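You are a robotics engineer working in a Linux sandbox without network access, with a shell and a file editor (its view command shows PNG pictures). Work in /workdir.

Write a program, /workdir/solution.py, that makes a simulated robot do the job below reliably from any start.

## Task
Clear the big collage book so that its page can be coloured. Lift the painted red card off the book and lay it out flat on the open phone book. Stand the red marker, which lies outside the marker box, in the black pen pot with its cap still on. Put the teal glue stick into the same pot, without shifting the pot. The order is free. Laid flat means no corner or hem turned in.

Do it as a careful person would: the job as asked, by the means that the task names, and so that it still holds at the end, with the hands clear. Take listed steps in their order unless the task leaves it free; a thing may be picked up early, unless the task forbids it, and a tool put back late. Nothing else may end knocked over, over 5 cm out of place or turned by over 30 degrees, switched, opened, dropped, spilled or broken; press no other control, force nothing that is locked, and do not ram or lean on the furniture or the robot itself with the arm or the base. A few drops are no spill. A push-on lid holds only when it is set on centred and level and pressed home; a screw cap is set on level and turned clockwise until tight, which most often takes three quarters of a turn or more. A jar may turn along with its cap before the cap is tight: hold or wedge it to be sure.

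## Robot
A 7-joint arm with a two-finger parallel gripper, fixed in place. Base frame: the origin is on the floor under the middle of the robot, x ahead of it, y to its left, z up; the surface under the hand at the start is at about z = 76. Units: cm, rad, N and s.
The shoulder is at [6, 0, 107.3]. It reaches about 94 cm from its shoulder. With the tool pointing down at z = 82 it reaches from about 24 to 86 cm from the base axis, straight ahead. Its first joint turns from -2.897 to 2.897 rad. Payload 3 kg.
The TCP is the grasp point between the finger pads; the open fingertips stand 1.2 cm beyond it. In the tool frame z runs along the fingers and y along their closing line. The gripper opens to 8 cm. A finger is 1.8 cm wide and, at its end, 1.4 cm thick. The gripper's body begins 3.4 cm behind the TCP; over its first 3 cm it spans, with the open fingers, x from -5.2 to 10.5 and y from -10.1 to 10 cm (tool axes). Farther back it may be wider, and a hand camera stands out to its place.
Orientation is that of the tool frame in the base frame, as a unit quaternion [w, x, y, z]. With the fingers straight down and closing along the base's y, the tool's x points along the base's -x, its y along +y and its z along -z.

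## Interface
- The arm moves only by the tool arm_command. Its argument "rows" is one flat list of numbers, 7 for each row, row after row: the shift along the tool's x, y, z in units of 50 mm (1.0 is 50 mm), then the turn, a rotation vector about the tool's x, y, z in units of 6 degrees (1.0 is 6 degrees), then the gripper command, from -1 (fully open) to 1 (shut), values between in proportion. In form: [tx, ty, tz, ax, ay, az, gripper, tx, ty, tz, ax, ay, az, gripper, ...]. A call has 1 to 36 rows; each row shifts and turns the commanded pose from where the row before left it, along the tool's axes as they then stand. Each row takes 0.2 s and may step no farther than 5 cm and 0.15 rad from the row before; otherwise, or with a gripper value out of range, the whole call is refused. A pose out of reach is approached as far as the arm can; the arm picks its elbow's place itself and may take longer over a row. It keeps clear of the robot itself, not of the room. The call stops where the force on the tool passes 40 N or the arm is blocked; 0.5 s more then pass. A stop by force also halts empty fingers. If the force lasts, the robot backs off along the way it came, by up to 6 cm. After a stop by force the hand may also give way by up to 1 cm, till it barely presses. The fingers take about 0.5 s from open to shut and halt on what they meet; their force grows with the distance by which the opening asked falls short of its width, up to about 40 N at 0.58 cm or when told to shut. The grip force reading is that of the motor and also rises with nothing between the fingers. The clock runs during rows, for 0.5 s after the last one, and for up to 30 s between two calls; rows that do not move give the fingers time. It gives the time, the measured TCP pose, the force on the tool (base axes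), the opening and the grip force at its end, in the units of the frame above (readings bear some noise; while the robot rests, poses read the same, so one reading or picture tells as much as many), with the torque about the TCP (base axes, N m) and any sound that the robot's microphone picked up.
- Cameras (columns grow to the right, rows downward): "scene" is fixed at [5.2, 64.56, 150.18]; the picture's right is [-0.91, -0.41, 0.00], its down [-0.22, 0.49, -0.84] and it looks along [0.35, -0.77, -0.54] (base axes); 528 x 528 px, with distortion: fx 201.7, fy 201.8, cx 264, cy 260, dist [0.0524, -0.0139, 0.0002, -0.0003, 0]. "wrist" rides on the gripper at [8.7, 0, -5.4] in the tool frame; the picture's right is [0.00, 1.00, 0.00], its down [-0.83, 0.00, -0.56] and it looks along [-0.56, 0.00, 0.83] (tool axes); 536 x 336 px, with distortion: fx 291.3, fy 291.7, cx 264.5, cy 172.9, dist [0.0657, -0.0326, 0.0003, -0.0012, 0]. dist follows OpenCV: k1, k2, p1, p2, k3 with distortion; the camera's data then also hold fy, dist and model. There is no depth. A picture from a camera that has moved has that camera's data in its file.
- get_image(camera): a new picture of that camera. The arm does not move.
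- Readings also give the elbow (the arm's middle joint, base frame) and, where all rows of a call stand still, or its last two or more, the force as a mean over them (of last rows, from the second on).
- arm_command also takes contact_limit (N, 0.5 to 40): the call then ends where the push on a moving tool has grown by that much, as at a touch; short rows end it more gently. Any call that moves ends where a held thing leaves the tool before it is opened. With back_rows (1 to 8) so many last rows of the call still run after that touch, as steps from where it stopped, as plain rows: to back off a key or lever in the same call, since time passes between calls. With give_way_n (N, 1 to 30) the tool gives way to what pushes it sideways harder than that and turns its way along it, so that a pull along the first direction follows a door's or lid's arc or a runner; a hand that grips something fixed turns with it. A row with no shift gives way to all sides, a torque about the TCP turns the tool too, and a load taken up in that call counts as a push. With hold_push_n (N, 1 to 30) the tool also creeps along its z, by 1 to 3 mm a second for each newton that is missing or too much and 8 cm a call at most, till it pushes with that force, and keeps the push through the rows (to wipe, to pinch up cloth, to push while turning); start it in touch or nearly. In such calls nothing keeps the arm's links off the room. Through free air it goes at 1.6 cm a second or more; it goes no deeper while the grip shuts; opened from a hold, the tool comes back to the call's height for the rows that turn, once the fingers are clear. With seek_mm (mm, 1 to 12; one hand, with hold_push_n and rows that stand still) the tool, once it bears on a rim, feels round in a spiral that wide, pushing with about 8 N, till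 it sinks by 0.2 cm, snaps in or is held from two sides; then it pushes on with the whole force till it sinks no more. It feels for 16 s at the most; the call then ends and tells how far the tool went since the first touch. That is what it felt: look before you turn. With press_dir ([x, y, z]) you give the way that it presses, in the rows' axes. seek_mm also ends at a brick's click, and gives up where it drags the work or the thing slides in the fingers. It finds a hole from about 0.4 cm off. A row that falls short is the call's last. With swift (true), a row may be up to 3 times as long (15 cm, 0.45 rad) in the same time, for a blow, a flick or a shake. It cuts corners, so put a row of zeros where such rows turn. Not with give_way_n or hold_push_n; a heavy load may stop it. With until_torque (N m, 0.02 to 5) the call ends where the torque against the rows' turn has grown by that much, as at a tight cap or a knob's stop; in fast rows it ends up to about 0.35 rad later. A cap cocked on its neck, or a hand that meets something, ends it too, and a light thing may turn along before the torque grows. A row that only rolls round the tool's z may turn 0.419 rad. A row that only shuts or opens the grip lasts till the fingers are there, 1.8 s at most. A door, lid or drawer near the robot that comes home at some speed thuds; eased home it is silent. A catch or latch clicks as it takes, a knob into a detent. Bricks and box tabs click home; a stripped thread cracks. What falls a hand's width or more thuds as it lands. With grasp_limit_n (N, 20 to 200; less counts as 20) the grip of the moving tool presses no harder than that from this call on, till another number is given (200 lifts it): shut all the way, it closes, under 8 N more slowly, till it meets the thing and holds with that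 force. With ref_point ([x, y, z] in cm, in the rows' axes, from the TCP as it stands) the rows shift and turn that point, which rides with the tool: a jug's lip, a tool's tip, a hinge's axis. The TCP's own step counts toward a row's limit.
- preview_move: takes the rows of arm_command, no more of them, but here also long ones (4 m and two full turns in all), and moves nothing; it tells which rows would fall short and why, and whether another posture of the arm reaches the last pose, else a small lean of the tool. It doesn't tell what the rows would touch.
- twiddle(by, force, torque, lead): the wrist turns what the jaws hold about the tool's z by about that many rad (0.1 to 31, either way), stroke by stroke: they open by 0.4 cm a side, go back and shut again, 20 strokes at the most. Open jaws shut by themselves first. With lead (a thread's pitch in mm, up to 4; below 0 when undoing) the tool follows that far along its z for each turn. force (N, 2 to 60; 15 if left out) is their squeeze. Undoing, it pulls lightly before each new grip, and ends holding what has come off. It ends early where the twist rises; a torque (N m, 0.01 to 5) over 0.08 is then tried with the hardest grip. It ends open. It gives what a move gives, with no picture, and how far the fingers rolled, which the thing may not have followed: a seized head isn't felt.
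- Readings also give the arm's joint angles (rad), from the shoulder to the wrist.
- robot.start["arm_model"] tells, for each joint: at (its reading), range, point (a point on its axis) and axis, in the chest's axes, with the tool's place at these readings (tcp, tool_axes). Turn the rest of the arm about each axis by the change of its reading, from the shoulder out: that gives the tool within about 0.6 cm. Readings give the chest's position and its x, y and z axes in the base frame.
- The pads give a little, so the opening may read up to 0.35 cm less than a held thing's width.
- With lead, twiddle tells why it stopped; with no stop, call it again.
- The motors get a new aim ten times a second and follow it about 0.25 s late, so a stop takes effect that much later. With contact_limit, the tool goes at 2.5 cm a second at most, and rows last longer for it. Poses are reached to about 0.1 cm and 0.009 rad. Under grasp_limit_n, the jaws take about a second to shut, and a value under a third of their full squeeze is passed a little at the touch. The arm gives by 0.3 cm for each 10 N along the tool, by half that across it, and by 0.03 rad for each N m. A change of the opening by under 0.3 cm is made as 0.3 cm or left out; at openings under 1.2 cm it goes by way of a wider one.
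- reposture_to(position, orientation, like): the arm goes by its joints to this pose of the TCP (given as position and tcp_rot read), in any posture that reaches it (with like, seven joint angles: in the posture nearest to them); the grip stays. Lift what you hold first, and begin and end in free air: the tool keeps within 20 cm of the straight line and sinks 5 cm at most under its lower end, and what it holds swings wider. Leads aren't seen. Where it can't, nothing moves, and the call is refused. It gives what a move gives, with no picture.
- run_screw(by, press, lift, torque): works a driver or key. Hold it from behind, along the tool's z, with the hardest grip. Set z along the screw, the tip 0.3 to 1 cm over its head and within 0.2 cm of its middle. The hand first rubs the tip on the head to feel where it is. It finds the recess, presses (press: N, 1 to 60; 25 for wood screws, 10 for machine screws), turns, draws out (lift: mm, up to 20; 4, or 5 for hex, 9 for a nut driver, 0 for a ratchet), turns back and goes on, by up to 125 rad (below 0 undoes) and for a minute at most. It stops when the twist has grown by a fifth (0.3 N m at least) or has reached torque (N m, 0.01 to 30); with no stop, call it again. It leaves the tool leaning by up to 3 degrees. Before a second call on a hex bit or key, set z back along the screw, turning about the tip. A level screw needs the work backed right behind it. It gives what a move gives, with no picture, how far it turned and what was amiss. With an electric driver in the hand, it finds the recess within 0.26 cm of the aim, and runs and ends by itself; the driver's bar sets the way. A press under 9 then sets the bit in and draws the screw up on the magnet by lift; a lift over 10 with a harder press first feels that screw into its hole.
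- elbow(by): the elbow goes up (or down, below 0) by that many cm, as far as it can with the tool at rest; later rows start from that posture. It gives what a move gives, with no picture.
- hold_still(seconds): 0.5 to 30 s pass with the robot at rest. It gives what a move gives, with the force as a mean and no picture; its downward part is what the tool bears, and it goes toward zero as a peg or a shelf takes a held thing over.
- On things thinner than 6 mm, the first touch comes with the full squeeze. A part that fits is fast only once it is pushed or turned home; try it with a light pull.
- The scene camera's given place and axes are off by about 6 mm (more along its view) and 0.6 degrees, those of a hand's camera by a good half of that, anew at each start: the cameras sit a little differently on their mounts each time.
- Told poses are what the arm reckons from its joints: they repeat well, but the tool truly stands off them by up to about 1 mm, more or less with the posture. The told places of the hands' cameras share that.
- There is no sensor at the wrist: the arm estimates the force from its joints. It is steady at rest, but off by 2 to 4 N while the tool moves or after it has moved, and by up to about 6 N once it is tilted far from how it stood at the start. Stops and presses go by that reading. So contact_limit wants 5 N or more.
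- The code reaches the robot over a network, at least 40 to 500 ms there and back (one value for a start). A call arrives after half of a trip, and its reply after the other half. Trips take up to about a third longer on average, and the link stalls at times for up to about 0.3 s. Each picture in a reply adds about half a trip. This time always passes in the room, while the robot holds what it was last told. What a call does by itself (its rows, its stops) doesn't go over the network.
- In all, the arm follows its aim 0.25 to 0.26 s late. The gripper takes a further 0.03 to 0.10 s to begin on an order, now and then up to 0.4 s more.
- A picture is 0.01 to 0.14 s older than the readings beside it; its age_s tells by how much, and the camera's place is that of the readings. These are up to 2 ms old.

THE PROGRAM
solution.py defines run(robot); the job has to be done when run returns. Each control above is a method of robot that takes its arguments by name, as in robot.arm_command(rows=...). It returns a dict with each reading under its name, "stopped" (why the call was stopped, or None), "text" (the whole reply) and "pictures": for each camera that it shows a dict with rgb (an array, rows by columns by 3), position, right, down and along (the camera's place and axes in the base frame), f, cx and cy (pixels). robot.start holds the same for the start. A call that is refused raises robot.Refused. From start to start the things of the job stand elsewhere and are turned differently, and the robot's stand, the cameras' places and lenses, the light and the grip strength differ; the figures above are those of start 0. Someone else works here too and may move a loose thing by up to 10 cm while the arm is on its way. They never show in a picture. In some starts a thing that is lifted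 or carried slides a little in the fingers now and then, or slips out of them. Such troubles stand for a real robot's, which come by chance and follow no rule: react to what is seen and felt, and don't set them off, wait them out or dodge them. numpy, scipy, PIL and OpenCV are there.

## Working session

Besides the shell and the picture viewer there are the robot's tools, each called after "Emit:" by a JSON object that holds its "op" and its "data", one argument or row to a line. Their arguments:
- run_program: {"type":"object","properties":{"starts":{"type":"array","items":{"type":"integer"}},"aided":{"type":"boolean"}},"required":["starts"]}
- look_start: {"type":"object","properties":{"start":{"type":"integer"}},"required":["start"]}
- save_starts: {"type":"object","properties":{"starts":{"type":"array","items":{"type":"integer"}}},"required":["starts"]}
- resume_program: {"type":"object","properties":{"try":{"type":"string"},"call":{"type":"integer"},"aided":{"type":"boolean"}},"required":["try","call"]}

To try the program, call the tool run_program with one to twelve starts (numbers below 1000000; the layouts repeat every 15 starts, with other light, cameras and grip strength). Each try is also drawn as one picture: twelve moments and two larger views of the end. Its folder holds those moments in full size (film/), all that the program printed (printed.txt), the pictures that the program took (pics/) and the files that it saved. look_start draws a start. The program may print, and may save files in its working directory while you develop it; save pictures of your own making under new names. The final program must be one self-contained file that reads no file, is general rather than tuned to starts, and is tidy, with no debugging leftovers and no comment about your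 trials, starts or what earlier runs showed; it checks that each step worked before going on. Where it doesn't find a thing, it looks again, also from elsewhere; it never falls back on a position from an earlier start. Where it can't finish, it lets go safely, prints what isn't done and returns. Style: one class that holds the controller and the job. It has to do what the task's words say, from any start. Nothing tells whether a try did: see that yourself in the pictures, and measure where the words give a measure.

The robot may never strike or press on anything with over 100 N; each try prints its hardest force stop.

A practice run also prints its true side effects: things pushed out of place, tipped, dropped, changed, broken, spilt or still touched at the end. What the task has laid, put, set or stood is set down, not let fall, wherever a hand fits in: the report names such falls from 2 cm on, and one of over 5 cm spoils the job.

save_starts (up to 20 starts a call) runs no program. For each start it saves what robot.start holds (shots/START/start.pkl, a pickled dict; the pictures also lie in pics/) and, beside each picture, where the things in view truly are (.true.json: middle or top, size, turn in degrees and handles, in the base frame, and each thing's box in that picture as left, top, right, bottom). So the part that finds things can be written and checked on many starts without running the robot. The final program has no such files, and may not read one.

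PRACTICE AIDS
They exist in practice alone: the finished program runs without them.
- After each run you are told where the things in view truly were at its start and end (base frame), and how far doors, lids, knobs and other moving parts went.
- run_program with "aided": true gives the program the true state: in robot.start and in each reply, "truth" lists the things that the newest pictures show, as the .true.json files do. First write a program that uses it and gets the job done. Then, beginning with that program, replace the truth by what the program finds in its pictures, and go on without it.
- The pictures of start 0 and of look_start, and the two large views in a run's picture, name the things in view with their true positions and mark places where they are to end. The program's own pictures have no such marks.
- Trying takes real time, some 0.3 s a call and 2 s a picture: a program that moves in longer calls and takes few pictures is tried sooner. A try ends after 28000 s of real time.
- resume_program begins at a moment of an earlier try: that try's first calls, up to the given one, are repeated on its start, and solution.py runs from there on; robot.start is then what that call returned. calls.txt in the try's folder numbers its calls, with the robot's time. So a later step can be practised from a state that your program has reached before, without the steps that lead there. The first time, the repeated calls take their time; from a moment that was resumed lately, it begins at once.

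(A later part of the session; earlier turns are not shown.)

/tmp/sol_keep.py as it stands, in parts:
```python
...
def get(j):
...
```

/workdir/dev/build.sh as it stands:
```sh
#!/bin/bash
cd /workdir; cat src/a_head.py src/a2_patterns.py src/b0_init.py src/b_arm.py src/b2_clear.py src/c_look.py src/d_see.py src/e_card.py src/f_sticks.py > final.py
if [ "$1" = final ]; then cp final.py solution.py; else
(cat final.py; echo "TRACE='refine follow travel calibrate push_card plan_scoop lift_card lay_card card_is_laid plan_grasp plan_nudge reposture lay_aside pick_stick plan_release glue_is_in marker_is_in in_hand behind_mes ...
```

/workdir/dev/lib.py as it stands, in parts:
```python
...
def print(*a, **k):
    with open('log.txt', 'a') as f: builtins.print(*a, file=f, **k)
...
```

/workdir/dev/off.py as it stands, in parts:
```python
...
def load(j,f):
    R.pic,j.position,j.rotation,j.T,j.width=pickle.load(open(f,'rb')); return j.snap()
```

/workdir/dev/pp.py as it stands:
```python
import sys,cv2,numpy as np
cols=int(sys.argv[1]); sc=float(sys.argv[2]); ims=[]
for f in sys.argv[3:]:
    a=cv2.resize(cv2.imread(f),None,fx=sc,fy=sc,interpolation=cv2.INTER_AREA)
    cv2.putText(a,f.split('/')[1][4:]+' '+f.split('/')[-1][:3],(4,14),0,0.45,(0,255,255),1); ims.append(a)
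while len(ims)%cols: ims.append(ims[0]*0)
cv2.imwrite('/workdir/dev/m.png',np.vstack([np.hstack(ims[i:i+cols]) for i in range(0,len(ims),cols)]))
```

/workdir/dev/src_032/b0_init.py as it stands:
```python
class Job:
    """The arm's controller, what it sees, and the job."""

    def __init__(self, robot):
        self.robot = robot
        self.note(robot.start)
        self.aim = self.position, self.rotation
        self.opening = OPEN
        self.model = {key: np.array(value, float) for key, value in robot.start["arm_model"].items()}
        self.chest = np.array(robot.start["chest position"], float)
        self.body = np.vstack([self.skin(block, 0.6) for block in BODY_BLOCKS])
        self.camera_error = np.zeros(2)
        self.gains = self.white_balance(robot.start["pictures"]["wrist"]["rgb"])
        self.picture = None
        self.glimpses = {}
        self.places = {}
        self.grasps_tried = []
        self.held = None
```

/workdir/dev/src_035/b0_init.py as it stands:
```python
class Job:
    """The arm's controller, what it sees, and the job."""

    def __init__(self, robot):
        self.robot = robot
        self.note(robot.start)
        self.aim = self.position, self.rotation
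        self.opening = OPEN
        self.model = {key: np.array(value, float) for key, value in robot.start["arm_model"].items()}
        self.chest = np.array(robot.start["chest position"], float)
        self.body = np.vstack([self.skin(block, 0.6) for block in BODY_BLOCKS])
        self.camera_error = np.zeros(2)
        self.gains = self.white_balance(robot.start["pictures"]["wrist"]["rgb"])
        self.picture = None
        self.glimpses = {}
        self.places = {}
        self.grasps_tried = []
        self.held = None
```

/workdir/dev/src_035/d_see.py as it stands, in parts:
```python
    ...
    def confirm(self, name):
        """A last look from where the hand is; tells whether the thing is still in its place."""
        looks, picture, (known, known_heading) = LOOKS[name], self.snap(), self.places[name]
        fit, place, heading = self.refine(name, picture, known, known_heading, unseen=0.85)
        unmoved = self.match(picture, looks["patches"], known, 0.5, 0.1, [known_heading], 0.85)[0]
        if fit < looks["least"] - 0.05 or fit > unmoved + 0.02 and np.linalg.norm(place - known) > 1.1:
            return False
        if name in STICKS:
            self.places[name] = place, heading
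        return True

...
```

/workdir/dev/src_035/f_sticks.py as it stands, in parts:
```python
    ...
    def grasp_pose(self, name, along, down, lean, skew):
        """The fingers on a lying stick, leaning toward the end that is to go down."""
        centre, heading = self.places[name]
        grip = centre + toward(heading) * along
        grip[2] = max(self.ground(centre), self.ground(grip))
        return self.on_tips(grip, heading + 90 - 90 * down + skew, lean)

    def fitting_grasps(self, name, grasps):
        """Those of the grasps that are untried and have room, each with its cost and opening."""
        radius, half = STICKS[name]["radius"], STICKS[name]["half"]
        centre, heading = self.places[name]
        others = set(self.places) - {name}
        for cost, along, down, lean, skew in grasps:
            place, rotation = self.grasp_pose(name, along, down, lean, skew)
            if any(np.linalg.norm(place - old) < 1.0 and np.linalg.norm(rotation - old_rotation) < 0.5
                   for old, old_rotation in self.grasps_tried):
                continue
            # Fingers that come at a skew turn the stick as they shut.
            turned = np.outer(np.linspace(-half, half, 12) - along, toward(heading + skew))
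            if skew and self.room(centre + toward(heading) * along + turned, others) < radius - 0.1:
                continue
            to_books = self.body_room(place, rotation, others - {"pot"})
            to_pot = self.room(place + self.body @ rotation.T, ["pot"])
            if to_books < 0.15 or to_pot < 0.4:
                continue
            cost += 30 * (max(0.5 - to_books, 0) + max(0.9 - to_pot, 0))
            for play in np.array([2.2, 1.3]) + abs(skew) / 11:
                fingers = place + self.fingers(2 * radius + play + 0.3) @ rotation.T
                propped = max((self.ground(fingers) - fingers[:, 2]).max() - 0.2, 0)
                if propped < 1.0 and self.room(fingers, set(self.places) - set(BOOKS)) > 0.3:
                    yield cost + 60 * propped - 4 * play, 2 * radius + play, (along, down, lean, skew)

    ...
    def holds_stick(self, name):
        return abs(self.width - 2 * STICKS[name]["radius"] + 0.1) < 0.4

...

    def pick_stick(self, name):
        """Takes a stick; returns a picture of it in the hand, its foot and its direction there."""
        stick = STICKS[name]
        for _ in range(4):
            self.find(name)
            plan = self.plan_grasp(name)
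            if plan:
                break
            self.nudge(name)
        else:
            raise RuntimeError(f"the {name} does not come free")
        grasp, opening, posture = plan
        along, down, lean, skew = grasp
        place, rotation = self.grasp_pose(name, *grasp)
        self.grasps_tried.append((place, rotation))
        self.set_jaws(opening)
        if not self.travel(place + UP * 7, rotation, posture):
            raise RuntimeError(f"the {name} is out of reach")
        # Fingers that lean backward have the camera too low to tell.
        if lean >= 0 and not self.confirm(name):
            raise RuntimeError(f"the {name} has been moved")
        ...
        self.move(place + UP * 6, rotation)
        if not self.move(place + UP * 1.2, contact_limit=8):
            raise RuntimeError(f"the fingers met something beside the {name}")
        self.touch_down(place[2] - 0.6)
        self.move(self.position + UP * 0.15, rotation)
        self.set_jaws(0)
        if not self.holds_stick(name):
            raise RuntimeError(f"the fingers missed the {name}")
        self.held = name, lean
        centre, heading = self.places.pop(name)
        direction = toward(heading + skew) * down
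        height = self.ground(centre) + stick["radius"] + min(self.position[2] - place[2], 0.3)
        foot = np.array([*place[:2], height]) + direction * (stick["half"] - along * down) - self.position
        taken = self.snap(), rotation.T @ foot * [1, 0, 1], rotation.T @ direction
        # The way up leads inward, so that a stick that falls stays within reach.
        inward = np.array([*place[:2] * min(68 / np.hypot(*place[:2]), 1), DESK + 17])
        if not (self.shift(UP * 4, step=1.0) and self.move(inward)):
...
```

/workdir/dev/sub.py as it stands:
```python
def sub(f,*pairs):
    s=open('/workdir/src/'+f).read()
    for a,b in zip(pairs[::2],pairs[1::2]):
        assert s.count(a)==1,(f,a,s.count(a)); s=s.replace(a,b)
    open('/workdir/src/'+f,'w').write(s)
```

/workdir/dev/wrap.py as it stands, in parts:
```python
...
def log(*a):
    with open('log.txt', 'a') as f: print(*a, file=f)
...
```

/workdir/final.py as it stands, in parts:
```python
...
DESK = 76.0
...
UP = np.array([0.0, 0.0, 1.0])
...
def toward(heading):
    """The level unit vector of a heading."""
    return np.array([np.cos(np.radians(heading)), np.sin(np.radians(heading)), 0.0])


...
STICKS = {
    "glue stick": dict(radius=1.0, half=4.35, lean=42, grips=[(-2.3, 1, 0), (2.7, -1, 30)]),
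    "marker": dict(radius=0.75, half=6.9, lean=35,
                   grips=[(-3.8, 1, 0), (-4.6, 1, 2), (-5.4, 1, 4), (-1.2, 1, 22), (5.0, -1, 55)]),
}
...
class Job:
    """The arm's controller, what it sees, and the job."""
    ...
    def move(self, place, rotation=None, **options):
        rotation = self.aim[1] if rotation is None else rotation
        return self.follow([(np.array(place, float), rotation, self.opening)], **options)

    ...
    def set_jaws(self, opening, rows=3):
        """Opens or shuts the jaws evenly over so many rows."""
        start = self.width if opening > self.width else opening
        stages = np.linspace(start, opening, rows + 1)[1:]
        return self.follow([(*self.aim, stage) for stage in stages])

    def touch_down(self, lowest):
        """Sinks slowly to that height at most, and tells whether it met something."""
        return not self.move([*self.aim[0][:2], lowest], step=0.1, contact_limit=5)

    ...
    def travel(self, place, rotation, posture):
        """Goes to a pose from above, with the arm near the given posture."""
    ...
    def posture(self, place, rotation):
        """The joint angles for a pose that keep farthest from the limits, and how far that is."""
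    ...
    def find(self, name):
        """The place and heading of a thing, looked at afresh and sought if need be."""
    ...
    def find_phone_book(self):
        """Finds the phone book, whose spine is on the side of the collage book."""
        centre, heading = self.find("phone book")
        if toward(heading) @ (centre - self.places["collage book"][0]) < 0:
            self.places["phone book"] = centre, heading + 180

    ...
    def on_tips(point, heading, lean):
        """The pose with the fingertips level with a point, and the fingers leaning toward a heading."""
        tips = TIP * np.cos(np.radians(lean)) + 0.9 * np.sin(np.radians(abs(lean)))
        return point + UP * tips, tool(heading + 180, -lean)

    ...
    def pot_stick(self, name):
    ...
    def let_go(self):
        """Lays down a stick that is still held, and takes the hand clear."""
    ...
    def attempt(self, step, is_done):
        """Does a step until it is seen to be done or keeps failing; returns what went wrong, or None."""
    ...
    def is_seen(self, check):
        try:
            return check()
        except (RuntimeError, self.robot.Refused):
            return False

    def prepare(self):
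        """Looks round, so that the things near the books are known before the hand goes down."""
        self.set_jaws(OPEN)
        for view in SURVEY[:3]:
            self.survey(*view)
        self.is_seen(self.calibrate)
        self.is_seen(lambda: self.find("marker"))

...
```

View /workdir/dev/m.png

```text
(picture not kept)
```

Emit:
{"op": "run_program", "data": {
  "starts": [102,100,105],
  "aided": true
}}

```text
start 102: the program ran to its end; ended at 215 s after 113 calls; force stops 0; side effects: none; picture: runs/036_start102/film.png
truly, at the start (base frame, cm): painted red card middle [70.0, 33.2, 78.2], its own corners [[62.9, 43.1, 78.1], [63.0, 23.1, 78.1], [77.2, 23.3, 78.1], [77.0, 43.2, 78.1]], 100% lying open; open phone book top [70.1, 9.6, 77.0], turned -90.0 degrees; red marker middle [47.0, 50.0, 76.9], turned -87.0 degrees; teal glue stick middle [88.6, 18.8, 77.3], turned 153.0 degrees; pen pot middle [45.8, 15.8, 80.9], turned 27.0 degrees
truly, at the end (base frame, cm): painted red card middle [69.9, 8.9, 77.1], its own corners [[80.2, 15.6, 77.0], [60.2, 16.3, 77.0], [59.7, 2.1, 77.0], [79.7, 1.4, 77.0]], 100% lying open; open phone book top [70.0, 9.6, 77.0], turned -90.0 degrees; red marker middle [47.0, 50.0, 76.9], turned -87.0 degrees; teal glue stick middle [45.6, 16.6, 80.8], turned 40.0 degrees; pen pot middle [45.8, 15.8, 80.9], turned 27.0 degrees; knob of the teal glue stick middle [45.9, 18.4, 84.1], turned to 166.6 degrees (shut 0.0, open 720.0); cap of the teal glue stick middle [45.4, 15.0, 77.9], turned 40.0 degrees; old phone book middle [70.4, 10.5, 77.0], turned -90.0 degrees; top page of the phone book middle [70.0, 9.5, 77.0], its own corners [[56.3, 19.0, 77.0], [56.1, 0.4, 77.0], [83.8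, 0.0, 77.0], [84.0, 18.7, 77.0]], 100% lying open; striped paper tape middle [64.5, -2.7, 76.7], turned -90.0 degrees; quilt page of the glue book middle [70.6, 33.7, 78.1], turned to -0.0 degrees (shut 0.0, open 180.0); second page of the glue book middle [70.6, 33.7, 78.0], turned to -0.0 degrees (shut 0.0, open 180.0); third page of the glue book middle [70.6, 33.7, 77.9], turned to -0.0 degrees (shut 0.0, open 180.0); big glue book middle [71.3, 33.7, 77.1], turned -90.0 degrees; cap of the green marker middle [57.6, 45.9, 79.0], turned -179.0 degrees; cap of the blue marker middle [59.3, 46.0, 79.0], turned 0.0 degrees
truly, parts that move: tuck flap of the marker box turns from 0 (shut) to 90 (open) degrees: 94 at the start, 94 to 94 on the way, 94 at the end; quilt page of the glue book turns from 0 (shut) to 180 (open) degrees: -0 at the start, -0 to -0 on the way, -0 at the end; second page of the glue book turns from 0 (shut) to 180 (open) degrees: -0 at the start, -0 to -0 on the way, -0 at the end; third page of the glue book turns from 0 (shut) to 180 (open) degrees: -0 at the start, -0 to -0 on the way, -0 at the end; lid of the marker box turns from 0 (shut) to 180 (open) degrees: 74 at the start, 74 to 74.1 on the way, 74.1 at the end; knob of the teal glue stick turns from 0 (shut) to 720 (open) degrees: 180 at the start, 166.6 to 180 on the way, 166.6 at the end; knob of the plum glue stick turns from 0 (shut) to 720 (open) degrees: 180 at the start, 180 to 180 on the way, 180 at the end

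start 100: the program ran to its end; ended at 185 s after 91 calls; force stops 0; side effects: none; picture: runs/036_start100/film.png
truly, at the start (base frame, cm): painted red card middle [65.0, 38.2, 78.2], its own corners [[57.9, 48.1, 78.1], [58.0, 28.1, 78.1], [72.2, 28.3, 78.1], [72.0, 48.2, 78.1]], 100% lying open; open phone book top [65.1, 14.6, 77.0], turned -90.0 degrees; red marker middle [42.0, 55.0, 76.9], turned -87.0 degrees; pot top [35.3, 18.2, 76.4], turned 5.0 degrees; teal glue stick middle [83.6, 23.8, 77.3], turned 153.0 degrees; pen pot middle [35.3, 18.2, 80.9], turned 5.0 degrees
truly, at the end (base frame, cm): painted red card middle [65.2, 14.0, 77.1], its own corners [[75.2, 21.0, 77.0], [55.2, 21.1, 77.0], [55.1, 6.9, 77.0], [75.1, 6.8, 77.0]], 100% lying open; open phone book top [65.1, 14.6, 77.0], turned -90.0 degrees; red marker middle [42.0, 55.0, 76.9], turned -87.0 degrees; pot top [35.3, 18.2, 76.4], turned 5.0 degrees; teal glue stick middle [34.6, 18.5, 80.8], turned 120.0 degrees; pen pot middle [35.3, 18.2, 80.9], turned 5.0 degrees; knob of the teal glue stick middle [33.3, 19.7, 84.0], turned to 181.1 degrees (shut 0.0, open 720.0); cap of the teal glue stick middle [35.8, 17.4, 77.9], turned 120.0 degrees; top page of the phone book middle [65.1, 14.6, 77.0], its own corners [[51.4, 24.0, 77.0], [51.1, 5.4, 77.0], [78.8, 5.1, 77.0], [79.1, 23.7, 77.0]], 100% lying open; old phone book middle [65.5, 15.5, 77.0], turned -90.0 degrees; cap of the green marker middle [52.5, 50.9, 79.0], turned -179.0 degrees; quilt page of the glue book middle [65.6, 38.6, 78.1], turned to -0.0 degrees (shut 0.0, open 180.0); big glue book middle [66.2, 38.7, 77.1], turned -90.0 degrees; cap of the blue marker middle [54.4, 51.0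, 79.0], turned 0.0 degrees; tuck flap of the marker box middle [61.0, 46.2, 78.8], turned to 94.0 degrees (shut 0.0, open 90.0); cap of the orange marker middle [56.1, 51.0, 79.0], turned 1.0 degrees
truly, parts that move: quilt page of the glue book turns from 0 (shut) to 180 (open) degrees: -0 at the start, -0 to -0 on the way, -0 at the end; second page of the glue book turns from 0 (shut) to 180 (open) degrees: -0 at the start, -0 to -0 on the way, -0 at the end; third page of the glue book turns from 0 (shut) to 180 (open) degrees: -0 at the start, -0 to -0 on the way, -0 at the end; tuck flap of the marker box turns from 0 (shut) to 90 (open) degrees: 94 at the start, 94 to 94 on the way, 94 at the end; lid of the marker box turns from 0 (shut) to 180 (open) degrees: 74 at the start, 74 to 74.1 on the way, 74.1 at the end; knob of the teal glue stick turns from 0 (shut) to 720 (open) degrees: 180 at the start, 179.9 to 181.1 on the way, 181.1 at the end; knob of the plum glue stick turns from 0 (shut) to 720 (open) degrees: 180 at the start, 180 to 180 on the way, 180 at the end

start 105: the program ran to its end; ended at 236 s after 111 calls; force stops 0; side effects: none; picture: runs/036_start105/film.png
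truly, at the start (base frame, cm): painted red card middle [70.0, 23.2, 78.2], its own corners [[62.8, 33.1, 78.1], [63.0, 13.1, 78.1], [77.2, 13.3, 78.1], [77.0, 33.2, 78.1]], 100% lying open; open phone book top [70.1, -0.4, 77.0], turned -90.0 degrees; red marker middle [47.0, 40.0, 76.9], turned -87.0 degrees; pot top [32.3, 12.5, 76.4], turned -88.0 degrees; teal glue stick middle [88.6, 8.8, 77.3], turned 153.0 degrees; pen pot middle [32.3, 12.5, 80.9], turned -88.0 degrees; cap of the green marker middle [57.6, 35.9, 79.0], turned -179.0 degrees; cap of the blue marker middle [59.4, 36.0, 79.0], turned 0.0 degrees; cap of the red marker middle [52.1, 40.0, 77.1], turned -87.0 degrees; cap of the orange marker middle [61.2, 36.0, 79.0], turned 1.0 degrees
truly, at the end (base frame, cm): painted red card middle [69.7, -0.6, 77.1], its own corners [[79.9, 6.1, 77.0], [59.9, 6.8, 77.0], [59.5, -7.4, 77.0], [79.4, -8.1, 77.0]], 100% lying open; open phone book top [70.1, -0.4, 77.0], turned -90.0 degrees; red marker middle [47.0, 40.0, 76.9], turned -87.0 degrees; teal glue stick middle [33.1, 12.0, 80.9], turned 138.0 degrees; pen pot middle [32.3, 12.5, 80.9], turned -88.0 degrees; knob of the teal glue stick middle [33.1, 12.0, 84.6], turned to 180.0 degrees (shut 0.0, open 720.0); cap of the green marker middle [57.6, 35.9, 79.0], turned -179.0 degrees; cap of the red marker middle [52.1, 40.0, 77.1], turned -87.0 degrees; cap of the blue marker middle [59.3, 36.0, 79.0], turned 0.0 degrees; cap of the orange marker middle [61.1, 36.0, 79.0], turned 1.0 degrees; cap of the purple marker middle [63.2, 36.0, 79.0], turned -179.0 degrees; tuck flap of the marker box middle [66.0, 31.2, 78.8], turned to 94.0 degrees (shut 0.0, open 90.0); green marker middle [57.5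, 41.0, 78.9], turned -179.0 degrees; lid of the marker box middle [66.0, 32.9, 78.4], turned to 74.1 degrees (shut 0.0, open 180.0); cap of the brown marker middle [65.0, 36.0, 79.0], turned 0.0 degrees; old phone book middle [70.5, 0.5, 77.0], turned -90.0 degrees
truly, parts that move: tuck flap of the marker box turns from 0 (shut) to 90 (open) degrees: 94 at the start, 94 to 94 on the way, 94 at the end; lid of the marker box turns from 0 (shut) to 180 (open) degrees: 74 at the start, 74 to 74.1 on the way, 74.1 at the end; quilt page of the glue book turns from 0 (shut) to 180 (open) degrees: -0 at the start, -0 to -0 on the way, -0 at the end; second page of the glue book turns from 0 (shut) to 180 (open) degrees: -0 at the start, -0 to -0 on the way, -0 at the end; third page of the glue book turns from 0 (shut) to 180 (open) degrees: -0 at the start, -0 to -0 on the way, -0 at the end; front half of the glue book turns from 180 (shut) to 0 (open) degrees: -0 at the start, -0 to -0 on the way, -0 at the end; knob of the teal glue stick turns from 0 (shut) to 720 (open) degrees: 180 at the start, 180 to 180 on the way, 180 at the end; stapler arm turns from 0 (shut) to 7 (open) degrees: -0 at the start, -0 to -0 on the way, -0 at the end
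```

```bash
cd /workdir; for s in 102 100 105; do echo == $s; grep "calibrate\|glue\|RESULT\|left the" runs/036_start$s/log.txt | grep -v survey | cut -c1-170 | head -24; done
```

```text
== 102
28s c11 p4 calibrate () -> None [0.24 0.48]
126s c64 p15 spot glue stick (0.82 [88.95 19.03 77.15] 65.50)
126s c64 p15 plan_grasp (glue stick) -> ((-2.30 1 42 0) 3.30 [0.07 1.29 0.1  0.89 0.83 0.75 1.52]) 
135s c69 p16 refine (glue stick pic [88.95 19.03 77.15] 65.50) -> (0.85 [88.07 18.21 77.15] 63.00) 
135s c69 pick_stick (glue stick) RAISED RuntimeError('the glue stick has been moved')
RESULT the glue stick has been moved
145s c76 p18 spot glue stick (0.81 [88.99 19.02 77.15] 65.50)
145s c76 p18 plan_grasp (glue stick) -> ((-3.04 1 15 -40) 6.94 [ 0.06  1.3   0.25  0.84 -0.22  0.77 -3.35]) 
156s c81 p19 refine (glue stick pic [88.99 19.02 77.15] 65.50) -> (0.83 [87.8  18.46 77.15] 63.00) 
156s c81 pick_stick (glue stick) RAISED RuntimeError('the glue stick has been moved')
RESULT the glue stick has been moved
169s c88 p21 spot glue stick (0.81 [88.94 18.96 77.15] 65.50)
169s c88 p21 plan_grasp (glue stick) -> ((-3.04 1 42 -40) 6.94 [ 0.49  1.23 -0.38  1.13  1.49  0.33  1.84]) 
180s c93 p22 refine (glue stick pic [88.94 18.96 77.15] 65.50) -> (0.85 [87.9  18.61 77.15] 63.50) 
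      TRUE teal glue stick [90.6, 17.3, 77.3] 110.0 90  in tool [2.38 0.24 3.67]
193s c102 p23 pick_stick (glue stick) -> (pic [ 4.68 -0.    5.76] [0.74 0.   0.67]) ([ 66.77  12.41 105.99] 1.74)
      TRUE teal glue stick [70.8, 13.9, 104.8] 110.0 90  in tool [2.41 0.23 3.74]
193s c103 p24 in_hand (glue stick pic pic [ 4.68 -0.    5.76] [0.74 0.   0.67]) -> ([4.71 0.   5.77] [0.74 0.   0.68]) 
193s c103 p24 plan_release (glue stick [4.71 0.   5.77] [0.74 0.   0.68] None ()) -> (90 [45.75 15.92 85.85] M [ 0.3   0.09  0.01  2.62  1.12  0.55 -2.27]) 
      TRUE teal glue stick [45.5, 15.7, 93.1] 42.0 161  in tool [2.43 0.31 3.85]
199s c106 p25 in_hand (glue stick pic pic [ 4.68 -0.    5.76] [0.74 0.   0.67]) -> ([4.95 0.   5.83] [0.75 0.   0.66]) 
      TRUE teal glue stick [45.6, 15.8, 81.3] 42.0 161  in tool [2.45 0.22 3.8 ]
208s c109 p26 behind_mesh (glue stick pic [4.71 0.   5.77] [0.74 0.   0.68]) -> True 
208s c109 p26 enter_pot (glue stick (pic [ 4.68 -0.    5.76] [0.74 0.   0.67]) None ()) -> True 
== 100
30s c11 p4 calibrate () -> None [0.11 0.34]
136s c66 p15 spot glue stick (0.84 [83.75 24.1  77.15] 63.00)
136s c66 p15 plan_grasp (glue stick) -> ((-2.30 1 42 0) 3.30 [ 0.29  1.08 -0.09  1.25  1.23  0.64  1.34]) 
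144s c71 p16 refine (glue stick pic [83.75 24.1  77.15] 63.00) -> (0.85 [83.22 23.44 77.15] 63.50) 
160s c80 p17 pick_stick (glue stick) -> (pic [4.54 0.   4.96] [ 0.74 -0.    0.67]) ([ 65.68  17.09 106.  ] 1.83)
      TRUE teal glue stick [67.0, 19.6, 105.3] 155.0 91  in tool [1.65 0.07 2.41]
160s c81 p18 in_hand (glue stick pic pic [4.54 0.   4.96] [ 0.74 -0.    0.67]) -> ([4.46 0.   4.97] [ 0.74 -0.    0.68]) 
160s c81 p18 plan_release (glue stick [4.46 0.   4.97] [ 0.74 -0.    0.68] None ()) -> (135 [35.22 18.18 85.83] M [ 0.66 -0.02 -0.26  2.74  0.71  0.77 -2.56]) 
      TRUE teal glue stick [35.4, 17.9, 94.7] 122.0 162  in tool [1.7  0.09 2.36]
169s c84 p19 in_hand (glue stick pic pic [4.54 0.   4.96] [ 0.74 -0.    0.67]) -> ([ 4.03 -0.    5.68] [ 0.67 -0.    0.74]) 
      TRUE teal glue stick [35.3, 18.0, 82.8] 122.0 162  in tool [1.79 0.09 2.42]
177s c87 p20 behind_mesh (glue stick pic [4.46 0.   4.97] [ 0.74 -0.    0.68]) -> True 
177s c87 p20 enter_pot (glue stick (pic [4.54 0.   4.96] [ 0.74 -0.    0.67]) None ()) -> True 
RESULT ok
== 105
28s c11 p4 calibrate () -> None [-0.24  0.07]
185s c86 p24 spot glue stick (0.86 [88.87  9.04 77.15] 65.00)
185s c86 p24 plan_grasp (glue stick) -> ((-2.30 1 42 0) 3.30 [-0.07  1.25  0.1   0.95  0.83  0.82  1.41]) 
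194s c91 p25 refine (glue stick pic [88.87  9.04 77.15] 65.00) -> (0.88 [88.5   8.8  77.15] 63.00) 
209s c100 p26 pick_stick (glue stick) -> (pic [ 4.38 -0.    4.91] [ 0.74 -0.    0.67]) ([ 67.78   5.37 106.  ] 1.87)
      TRUE teal glue stick [68.8, 7.4, 105.3] 156.0 91  in tool [ 1.22 -0.02  2.04]
209s c101 p27 in_hand (glue stick pic pic [ 4.38 -0.    4.91] [ 0.74 -0.    0.67]) -> ([4.27 0.   4.96] [ 0.73 -0.    0.68]) 
209s c101 p27 plan_release (glue stick [4.27 0.   4.96] [ 0.73 -0.    0.68] None ()) -> (150 [32.18 12.58 85.93] M [ 0.24 -0.06  0.01  2.78  0.51  0.94 -2.78]) 
      TRUE teal glue stick [32.1, 12.6, 95.4] 138.0 166  in tool [1.28 0.02 2.03]
219s c104 p28 in_hand (glue stick pic pic [ 4.38 -0.    4.91] [ 0.74 -0.    0.67]) -> ([ 4.16 -0.    5.24] [ 0.69 -0.    0.72]) 
      TRUE teal glue stick [32.1, 12.7, 83.7] 138.0 166  in tool [ 1.24 -0.01  2.02]
228s c107 p29 behind_mesh (glue stick pic [4.27 0.   4.96] [ 0.73 -0.    0.68]) -> True 
228s c107 p29 enter_pot (glue stick (pic [ 4.38 -0.    4.91] [ 0.74 -0.    0.67]) None ()) -> True 
RESULT ok
```

```bash
cd /workdir; python3 - <<'E'
exec(open('dev/sub.py').read())
sub('d_see.py','''        if fit < looks["least"] - 0.05 or fit > unmoved + 0.02 and np.linalg.norm(place - known) > 1.1:
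            return False
        if name in STICKS:
''','''        seen = fit > looks["least"] - 0.05
        shifted = fit > unmoved + 0.02 and np.linalg.norm(place - known) > 1.2
        # A doubt is dropped once the thing has been found in the same place again.
        if (shifted or not seen) and np.linalg.norm(known - self.doubted) > 0.5:
            self.doubted = known
            return False
        if seen and name in STICKS:
''')
sub('b0_init.py','''        self.grasps_tried = []
''','''        self.doubted = np.zeros(3)
        self.failed_grasps = []
''')
s=open('src/f_sticks.py').read()
a=s.index('        grasp, opening, posture = plan\n'); b=s.index('        self.held = name, lean')
s=s[:a]+'''        along, down, lean, skew = grasp = plan[0]
        planned = self.grasp_pose(name, *grasp)
        if not self.close_on(name, *plan):
            self.failed_grasps.append(planned)
            raise RuntimeError(f"the fingers did not get hold of the {name}")
        place, rotation = self.grasp_pose(name, *grasp)
'''+s[b:]
s=s.replace('''    def pick_stick(self, name):''','''    def close_on(self, name, grasp, opening, posture):
        """Goes down round a stick and shuts the fingers; tells whether they hold it."""
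        place, rotation = self.grasp_pose(name, *grasp)
        self.set_jaws(opening)
        if not self.travel(place + UP * 7, rotation, posture):
            return False
        if not self.confirm(name):
            raise RuntimeError(f"the {name} has been moved")
        place, rotation = self.grasp_pose(name, *grasp)
        self.move(place + UP * 6, rotation)
        if not self.move(place + UP * 1.2, contact_limit=8):
            return False
        self.touch_down(place[2] - 0.6)
        self.move(self.position + UP * 0.15, rotation)
        self.set_jaws(0)
        return self.holds_stick(name)

    def pick_stick(self, name):''').replace('self.grasps_tried','self.failed_grasps').replace('that are untried and have room','that have not failed and have room')
open('src/f_sticks.py','w').write(s)
E
grep -n "grasps_tried" src/*; grep "survey\|spot" runs/036_start105/log.txt | cut -c1-150 | head -24; python3 - <<'E'
import json,glob
for s in (100,105):
  for f in sorted(glob.glob(f'/workdir/runs/035_start{s}/pics/*wrist.json'))[14:]:
    j=json.load(open(f)); print(f[-14:-11],*[round(v) for v in j['position']],end='; ')
  print()
E
```

```text
3s p0 survey (68, 25) {'card': 0.86, 'collage book': 0.89, 'phone book': 0.74, 'glue stick': 0.8, 'marker': 0.92}
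10s p1 survey (42, 30) {'card': 0.86, 'collage book': 0.89, 'phone book': 0.74, 'glue stick': 0.8, 'marker': 0.92, 'pot': 0.67}
17s p2 survey (45, 58) {'card': 0.86, 'collage book': 0.89, 'phone book': 0.74, 'glue stick': 0.8, 'marker': 0.92, 'pot': 0.67}
25s c9 p3 spot pot (0.85 [32.12 12.7  76.4 ] 0.00)
28s c11 p4 spot pot (0.86 [32.07 12.35 76.4 ] 0.00)
34s c15 p5 spot marker (0.92 [47.28 39.84 76.9 ] 178.50)
37s c17 p6 spot collage book (0.88 [56.44 23.79 78.15] 1.00)
39s c19 p7 spot card (0.88 [70.04 23.29 78.2 ] 91.00)
68s c35 p9 spot card (0.89 [59.67 19.17 78.2 ] 91.50)
70s c37 p10 spot phone book (0.66 [67.99 44.55 77.  ] 0.00)
72s c39 p11 spot phone book (0.66 [67.59 44.83 77.  ] 6.50)
74s p12 survey (68, 25) {'glue stick': 0.81, 'card': 0.8, 'collage book': 0.71, 'phone book': 0.72, 'marker': 0.92}
81s c43 p13 spot phone book (0.68 [76.74 50.62 77.  ] 99.00)
85s c45 p14 spot phone book (0.65 [87.67 63.45 77.  ] 2.00)
88s c47 p15 spot phone book (0.62 [89.16 65.28 77.  ] 171.50)
94s p16 survey (42, 30) {'glue stick': 0.81, 'card': 0.8, 'collage book': 0.71, 'marker': 0.92, 'pot': 0.66}
101s p17 survey (45, 58) {'glue stick': 0.81, 'card': 0.8, 'collage book': 0.71, 'marker': 0.92, 'pot': 0.66}
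109s p18 survey (68, -2) {'glue stick': 0.84, 'card': 0.8, 'collage book': 0.71, 'marker': 0.92, 'pot': 0.66, 'phone book': 0.89}
117s c57 p19 spot phone book (0.90 [70.17  0.49 77.  ] 89.50)
120s c59 p20 spot pot (0.84 [32.27 12.5  76.4 ] 0.00)
175s c80 p22 spot card (0.90 [69.78 -0.73 77.05] -2.00)
179s c82 p23 spot pot (0.84 [32.32 12.5  76.4 ] 0.00)
185s c86 p24 spot glue stick (0.86 [88.87  9.04 77.15] 65.00)
081 61 14 110; 084 35 18 108; 086 72 20 99; 092 84 25 94; 100 84 24 88; 108 35 18 108; 110 29 30 108; 112 41 7 108; 114 35 18 108; 117 71 18 99; 122 86 27 92; 128 35 18 108; 130 29 30 108; 133 41 7 108; 135 35 18 108; 137 72 20 99; 143 86 28 93; 148 35 18 108; 151 29 30 108; 153 41 7 108; 155 35 18 108; 157 72 21 99; 169 79 15 80; 183 35 18 108; 185 29 30 108; 187 41 7 108; 189 35 18 108; 191 39 34 102; 197 39 34 94; 203 39 34 87; 207 39 34 116; 211 40 10 98; 214 40 10 86; 224 35 18 108; 226 29 30 108; 228 35 18 108; 233 40 52 105; 238 38 55 91; 245 39 55 84; 249 37 52 113; 252 44 20 93; 256 44 20 81; 265 35 18 108; 268 29 30 108; 270 61 13 110; 
055 49 32 110; 057 56 37 108; 060 36 21 124; 063 24 38 124; 066 50 -2 120; 069 58 0 115; 071 32 12 108; 078 50 28 97; 099 63 0 109; 101 32 12 108; 106 75 8 98; 112 89 10 94; 118 89 9 88; 127 32 12 108; 129 28 25 108; 131 37 0 108; 133 32 13 108; 138 74 6 98; 143 90 13 92; 150 90 12 86; 154 71 10 114; 158 39 6 94; 169 32 13 108; 171 32 13 108; 173 47 40 105; 179 44 40 91; 185 44 40 84; 190 44 40 113; 193 35 4 93; 197 35 4 81; 206 32 13 108; 209 28 25 108; 213 63 -1 109; 
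```

```bash
cd /workdir; P=runs/035_start100/pics; Q=runs/035_start105/pics; python3 dev/pp.py 4 0.55 $P/{086,100,117,122,143,157,169,191}_wrist.png $Q/{106,118,138,143}_wrist.png
```

```text
(no output)
```

View /workdir/dev/m.png

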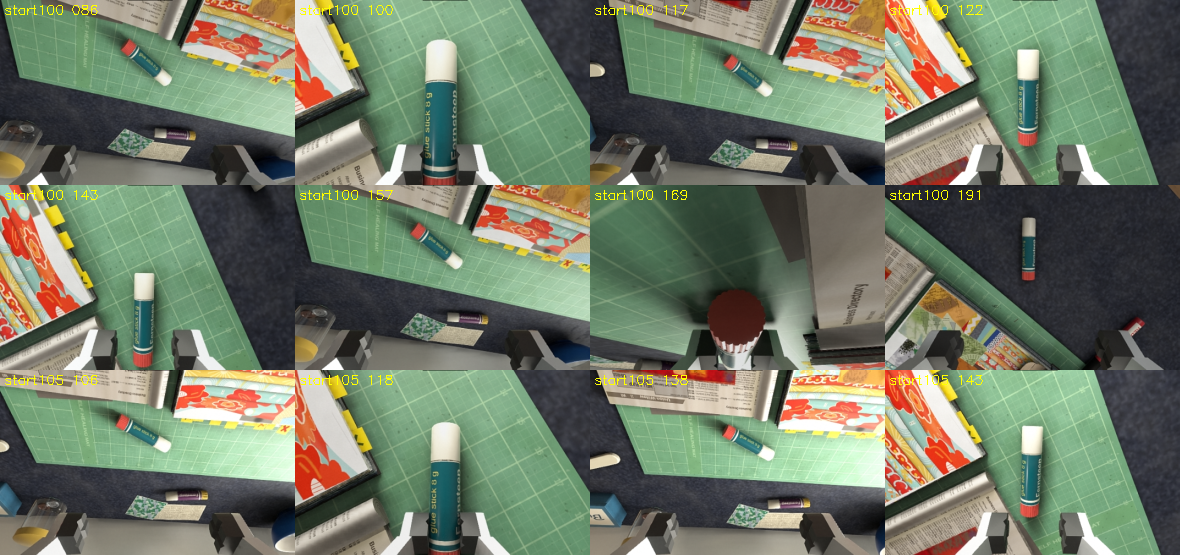

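```bash
cd /workdir; python3 - <<'E'
import glob,re,numpy as np
np.set_printoptions(precision=2,suppress=True)
off={0:(5,-15),2:(0,-5),3:(0,-5),4:(0,10),12:(5,-5),14:(0,5)}
for n,t,h in (('glue stick',(83.6,23.8),63),('marker',(42.25,55),180)):
    A=[]
    for d in sorted(glob.glob('runs/02[34]_*')+glob.glob('runs/03[26]_*')):
        m=re.search(r'refine \('+n+r' pic \[(.*?)\] [-\d.]+\) -> \([\d.]+ \[(.*?)\]',open(d+'/log.txt').read())
        if not m: continue
        T=np.add(t,off.get(int(d.split('start')[1])%15,(0,0))); u=np.array([np.cos(np.radians(h)),np.sin(np.radians(h))]); v=np.array([-u[1],u[0]])
        a,b=(np.array(m[i].split(),float)[:2]-T for i in (1,2)); A.append([a@u,b@u,(a+b)@u/2,a@v,b@v,(a+b)@v/2])
    A=np.array(A); print(n,len(A),'(along: first hover mean | across: first hover mean)\n mean',A.mean(0),'\n sd  ',A.std(0),'\n max ',np.abs(A).max(0))
E
```

```text
glue stick 39 (along: first hover mean | across: first hover mean)
 mean [ 0.34 -0.1   0.12 -0.03  0.07  0.02] 
 sd   [0.12 0.29 0.17 0.09 0.11 0.08] 
 max  [0.6  0.77 0.53 0.21 0.24 0.17]
marker 36 (along: first hover mean | across: first hover mean)
 mean [-0.   -0.32 -0.16  0.1   0.06  0.08] 
 sd   [0.1  0.16 0.09 0.08 0.08 0.07] 
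 max  [0.27 0.74 0.36 0.26 0.3  0.28]
```

```bash
cd /workdir; python3 - <<'E'
exec(open('dev/sub.py').read())
sub('d_see.py','''np.linalg.norm(place - known) > 1.2''','''np.linalg.norm(place - known) > 1.35''',
'''        if seen and name in STICKS:
            self.places[name] = place, heading
''','''        if seen and name in STICKS:
            # This view runs along the stick, so it counts only by half in that direction.
            self.places[name] = place - toward(heading) * (toward(heading) @ (place - known)) / 2, heading
''')
E
cat > dev/e19.py <<'E'
# sticks only; the first doubt of each stick is forced, and the glue stick is let go low once
def DEV(j):
    j.prepare(); j.find('collage book'); j.find_phone_book(); j.find('card')
    real=Job.refine; n={}
    def ref(self,name,*a,**k):
        r=real(self,name,*a,**k)
        return (0.1,*r[1:]) if k and name=='marker' else r
    Job.refine=ref
    t=j.is_seen(lambda:j.pick_stick('glue stick')); log('RESULT first pick',bool(t)); 
    if t:
        p=np.array([*j.places['collage book'][0][:2],0])+[31,-17,0]; j.held=None
        q,r=j.on_tips(np.array([*p[:2],DESK+1.5]),63,42); j.travel(q+UP*7,r,j.posture(q,r)[0]); j.move(q,contact_limit=8)
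        j.glimpses['glue stick']=0,j.position,0
    j.let_go()
    log('RESULT',j.attempt(lambda:j.pot_stick('glue stick'),j.glue_is_in),j.attempt(lambda:j.pot_stick('marker'),j.marker_is_in))
E
sed -i 's/plan_nudge reposture/plan_nudge confirm close_on reposture/' dev/build.sh; dev/build.sh e19.py; awk 'length>110{print FNR": "length}' final.py
```

```text
(no output)
```

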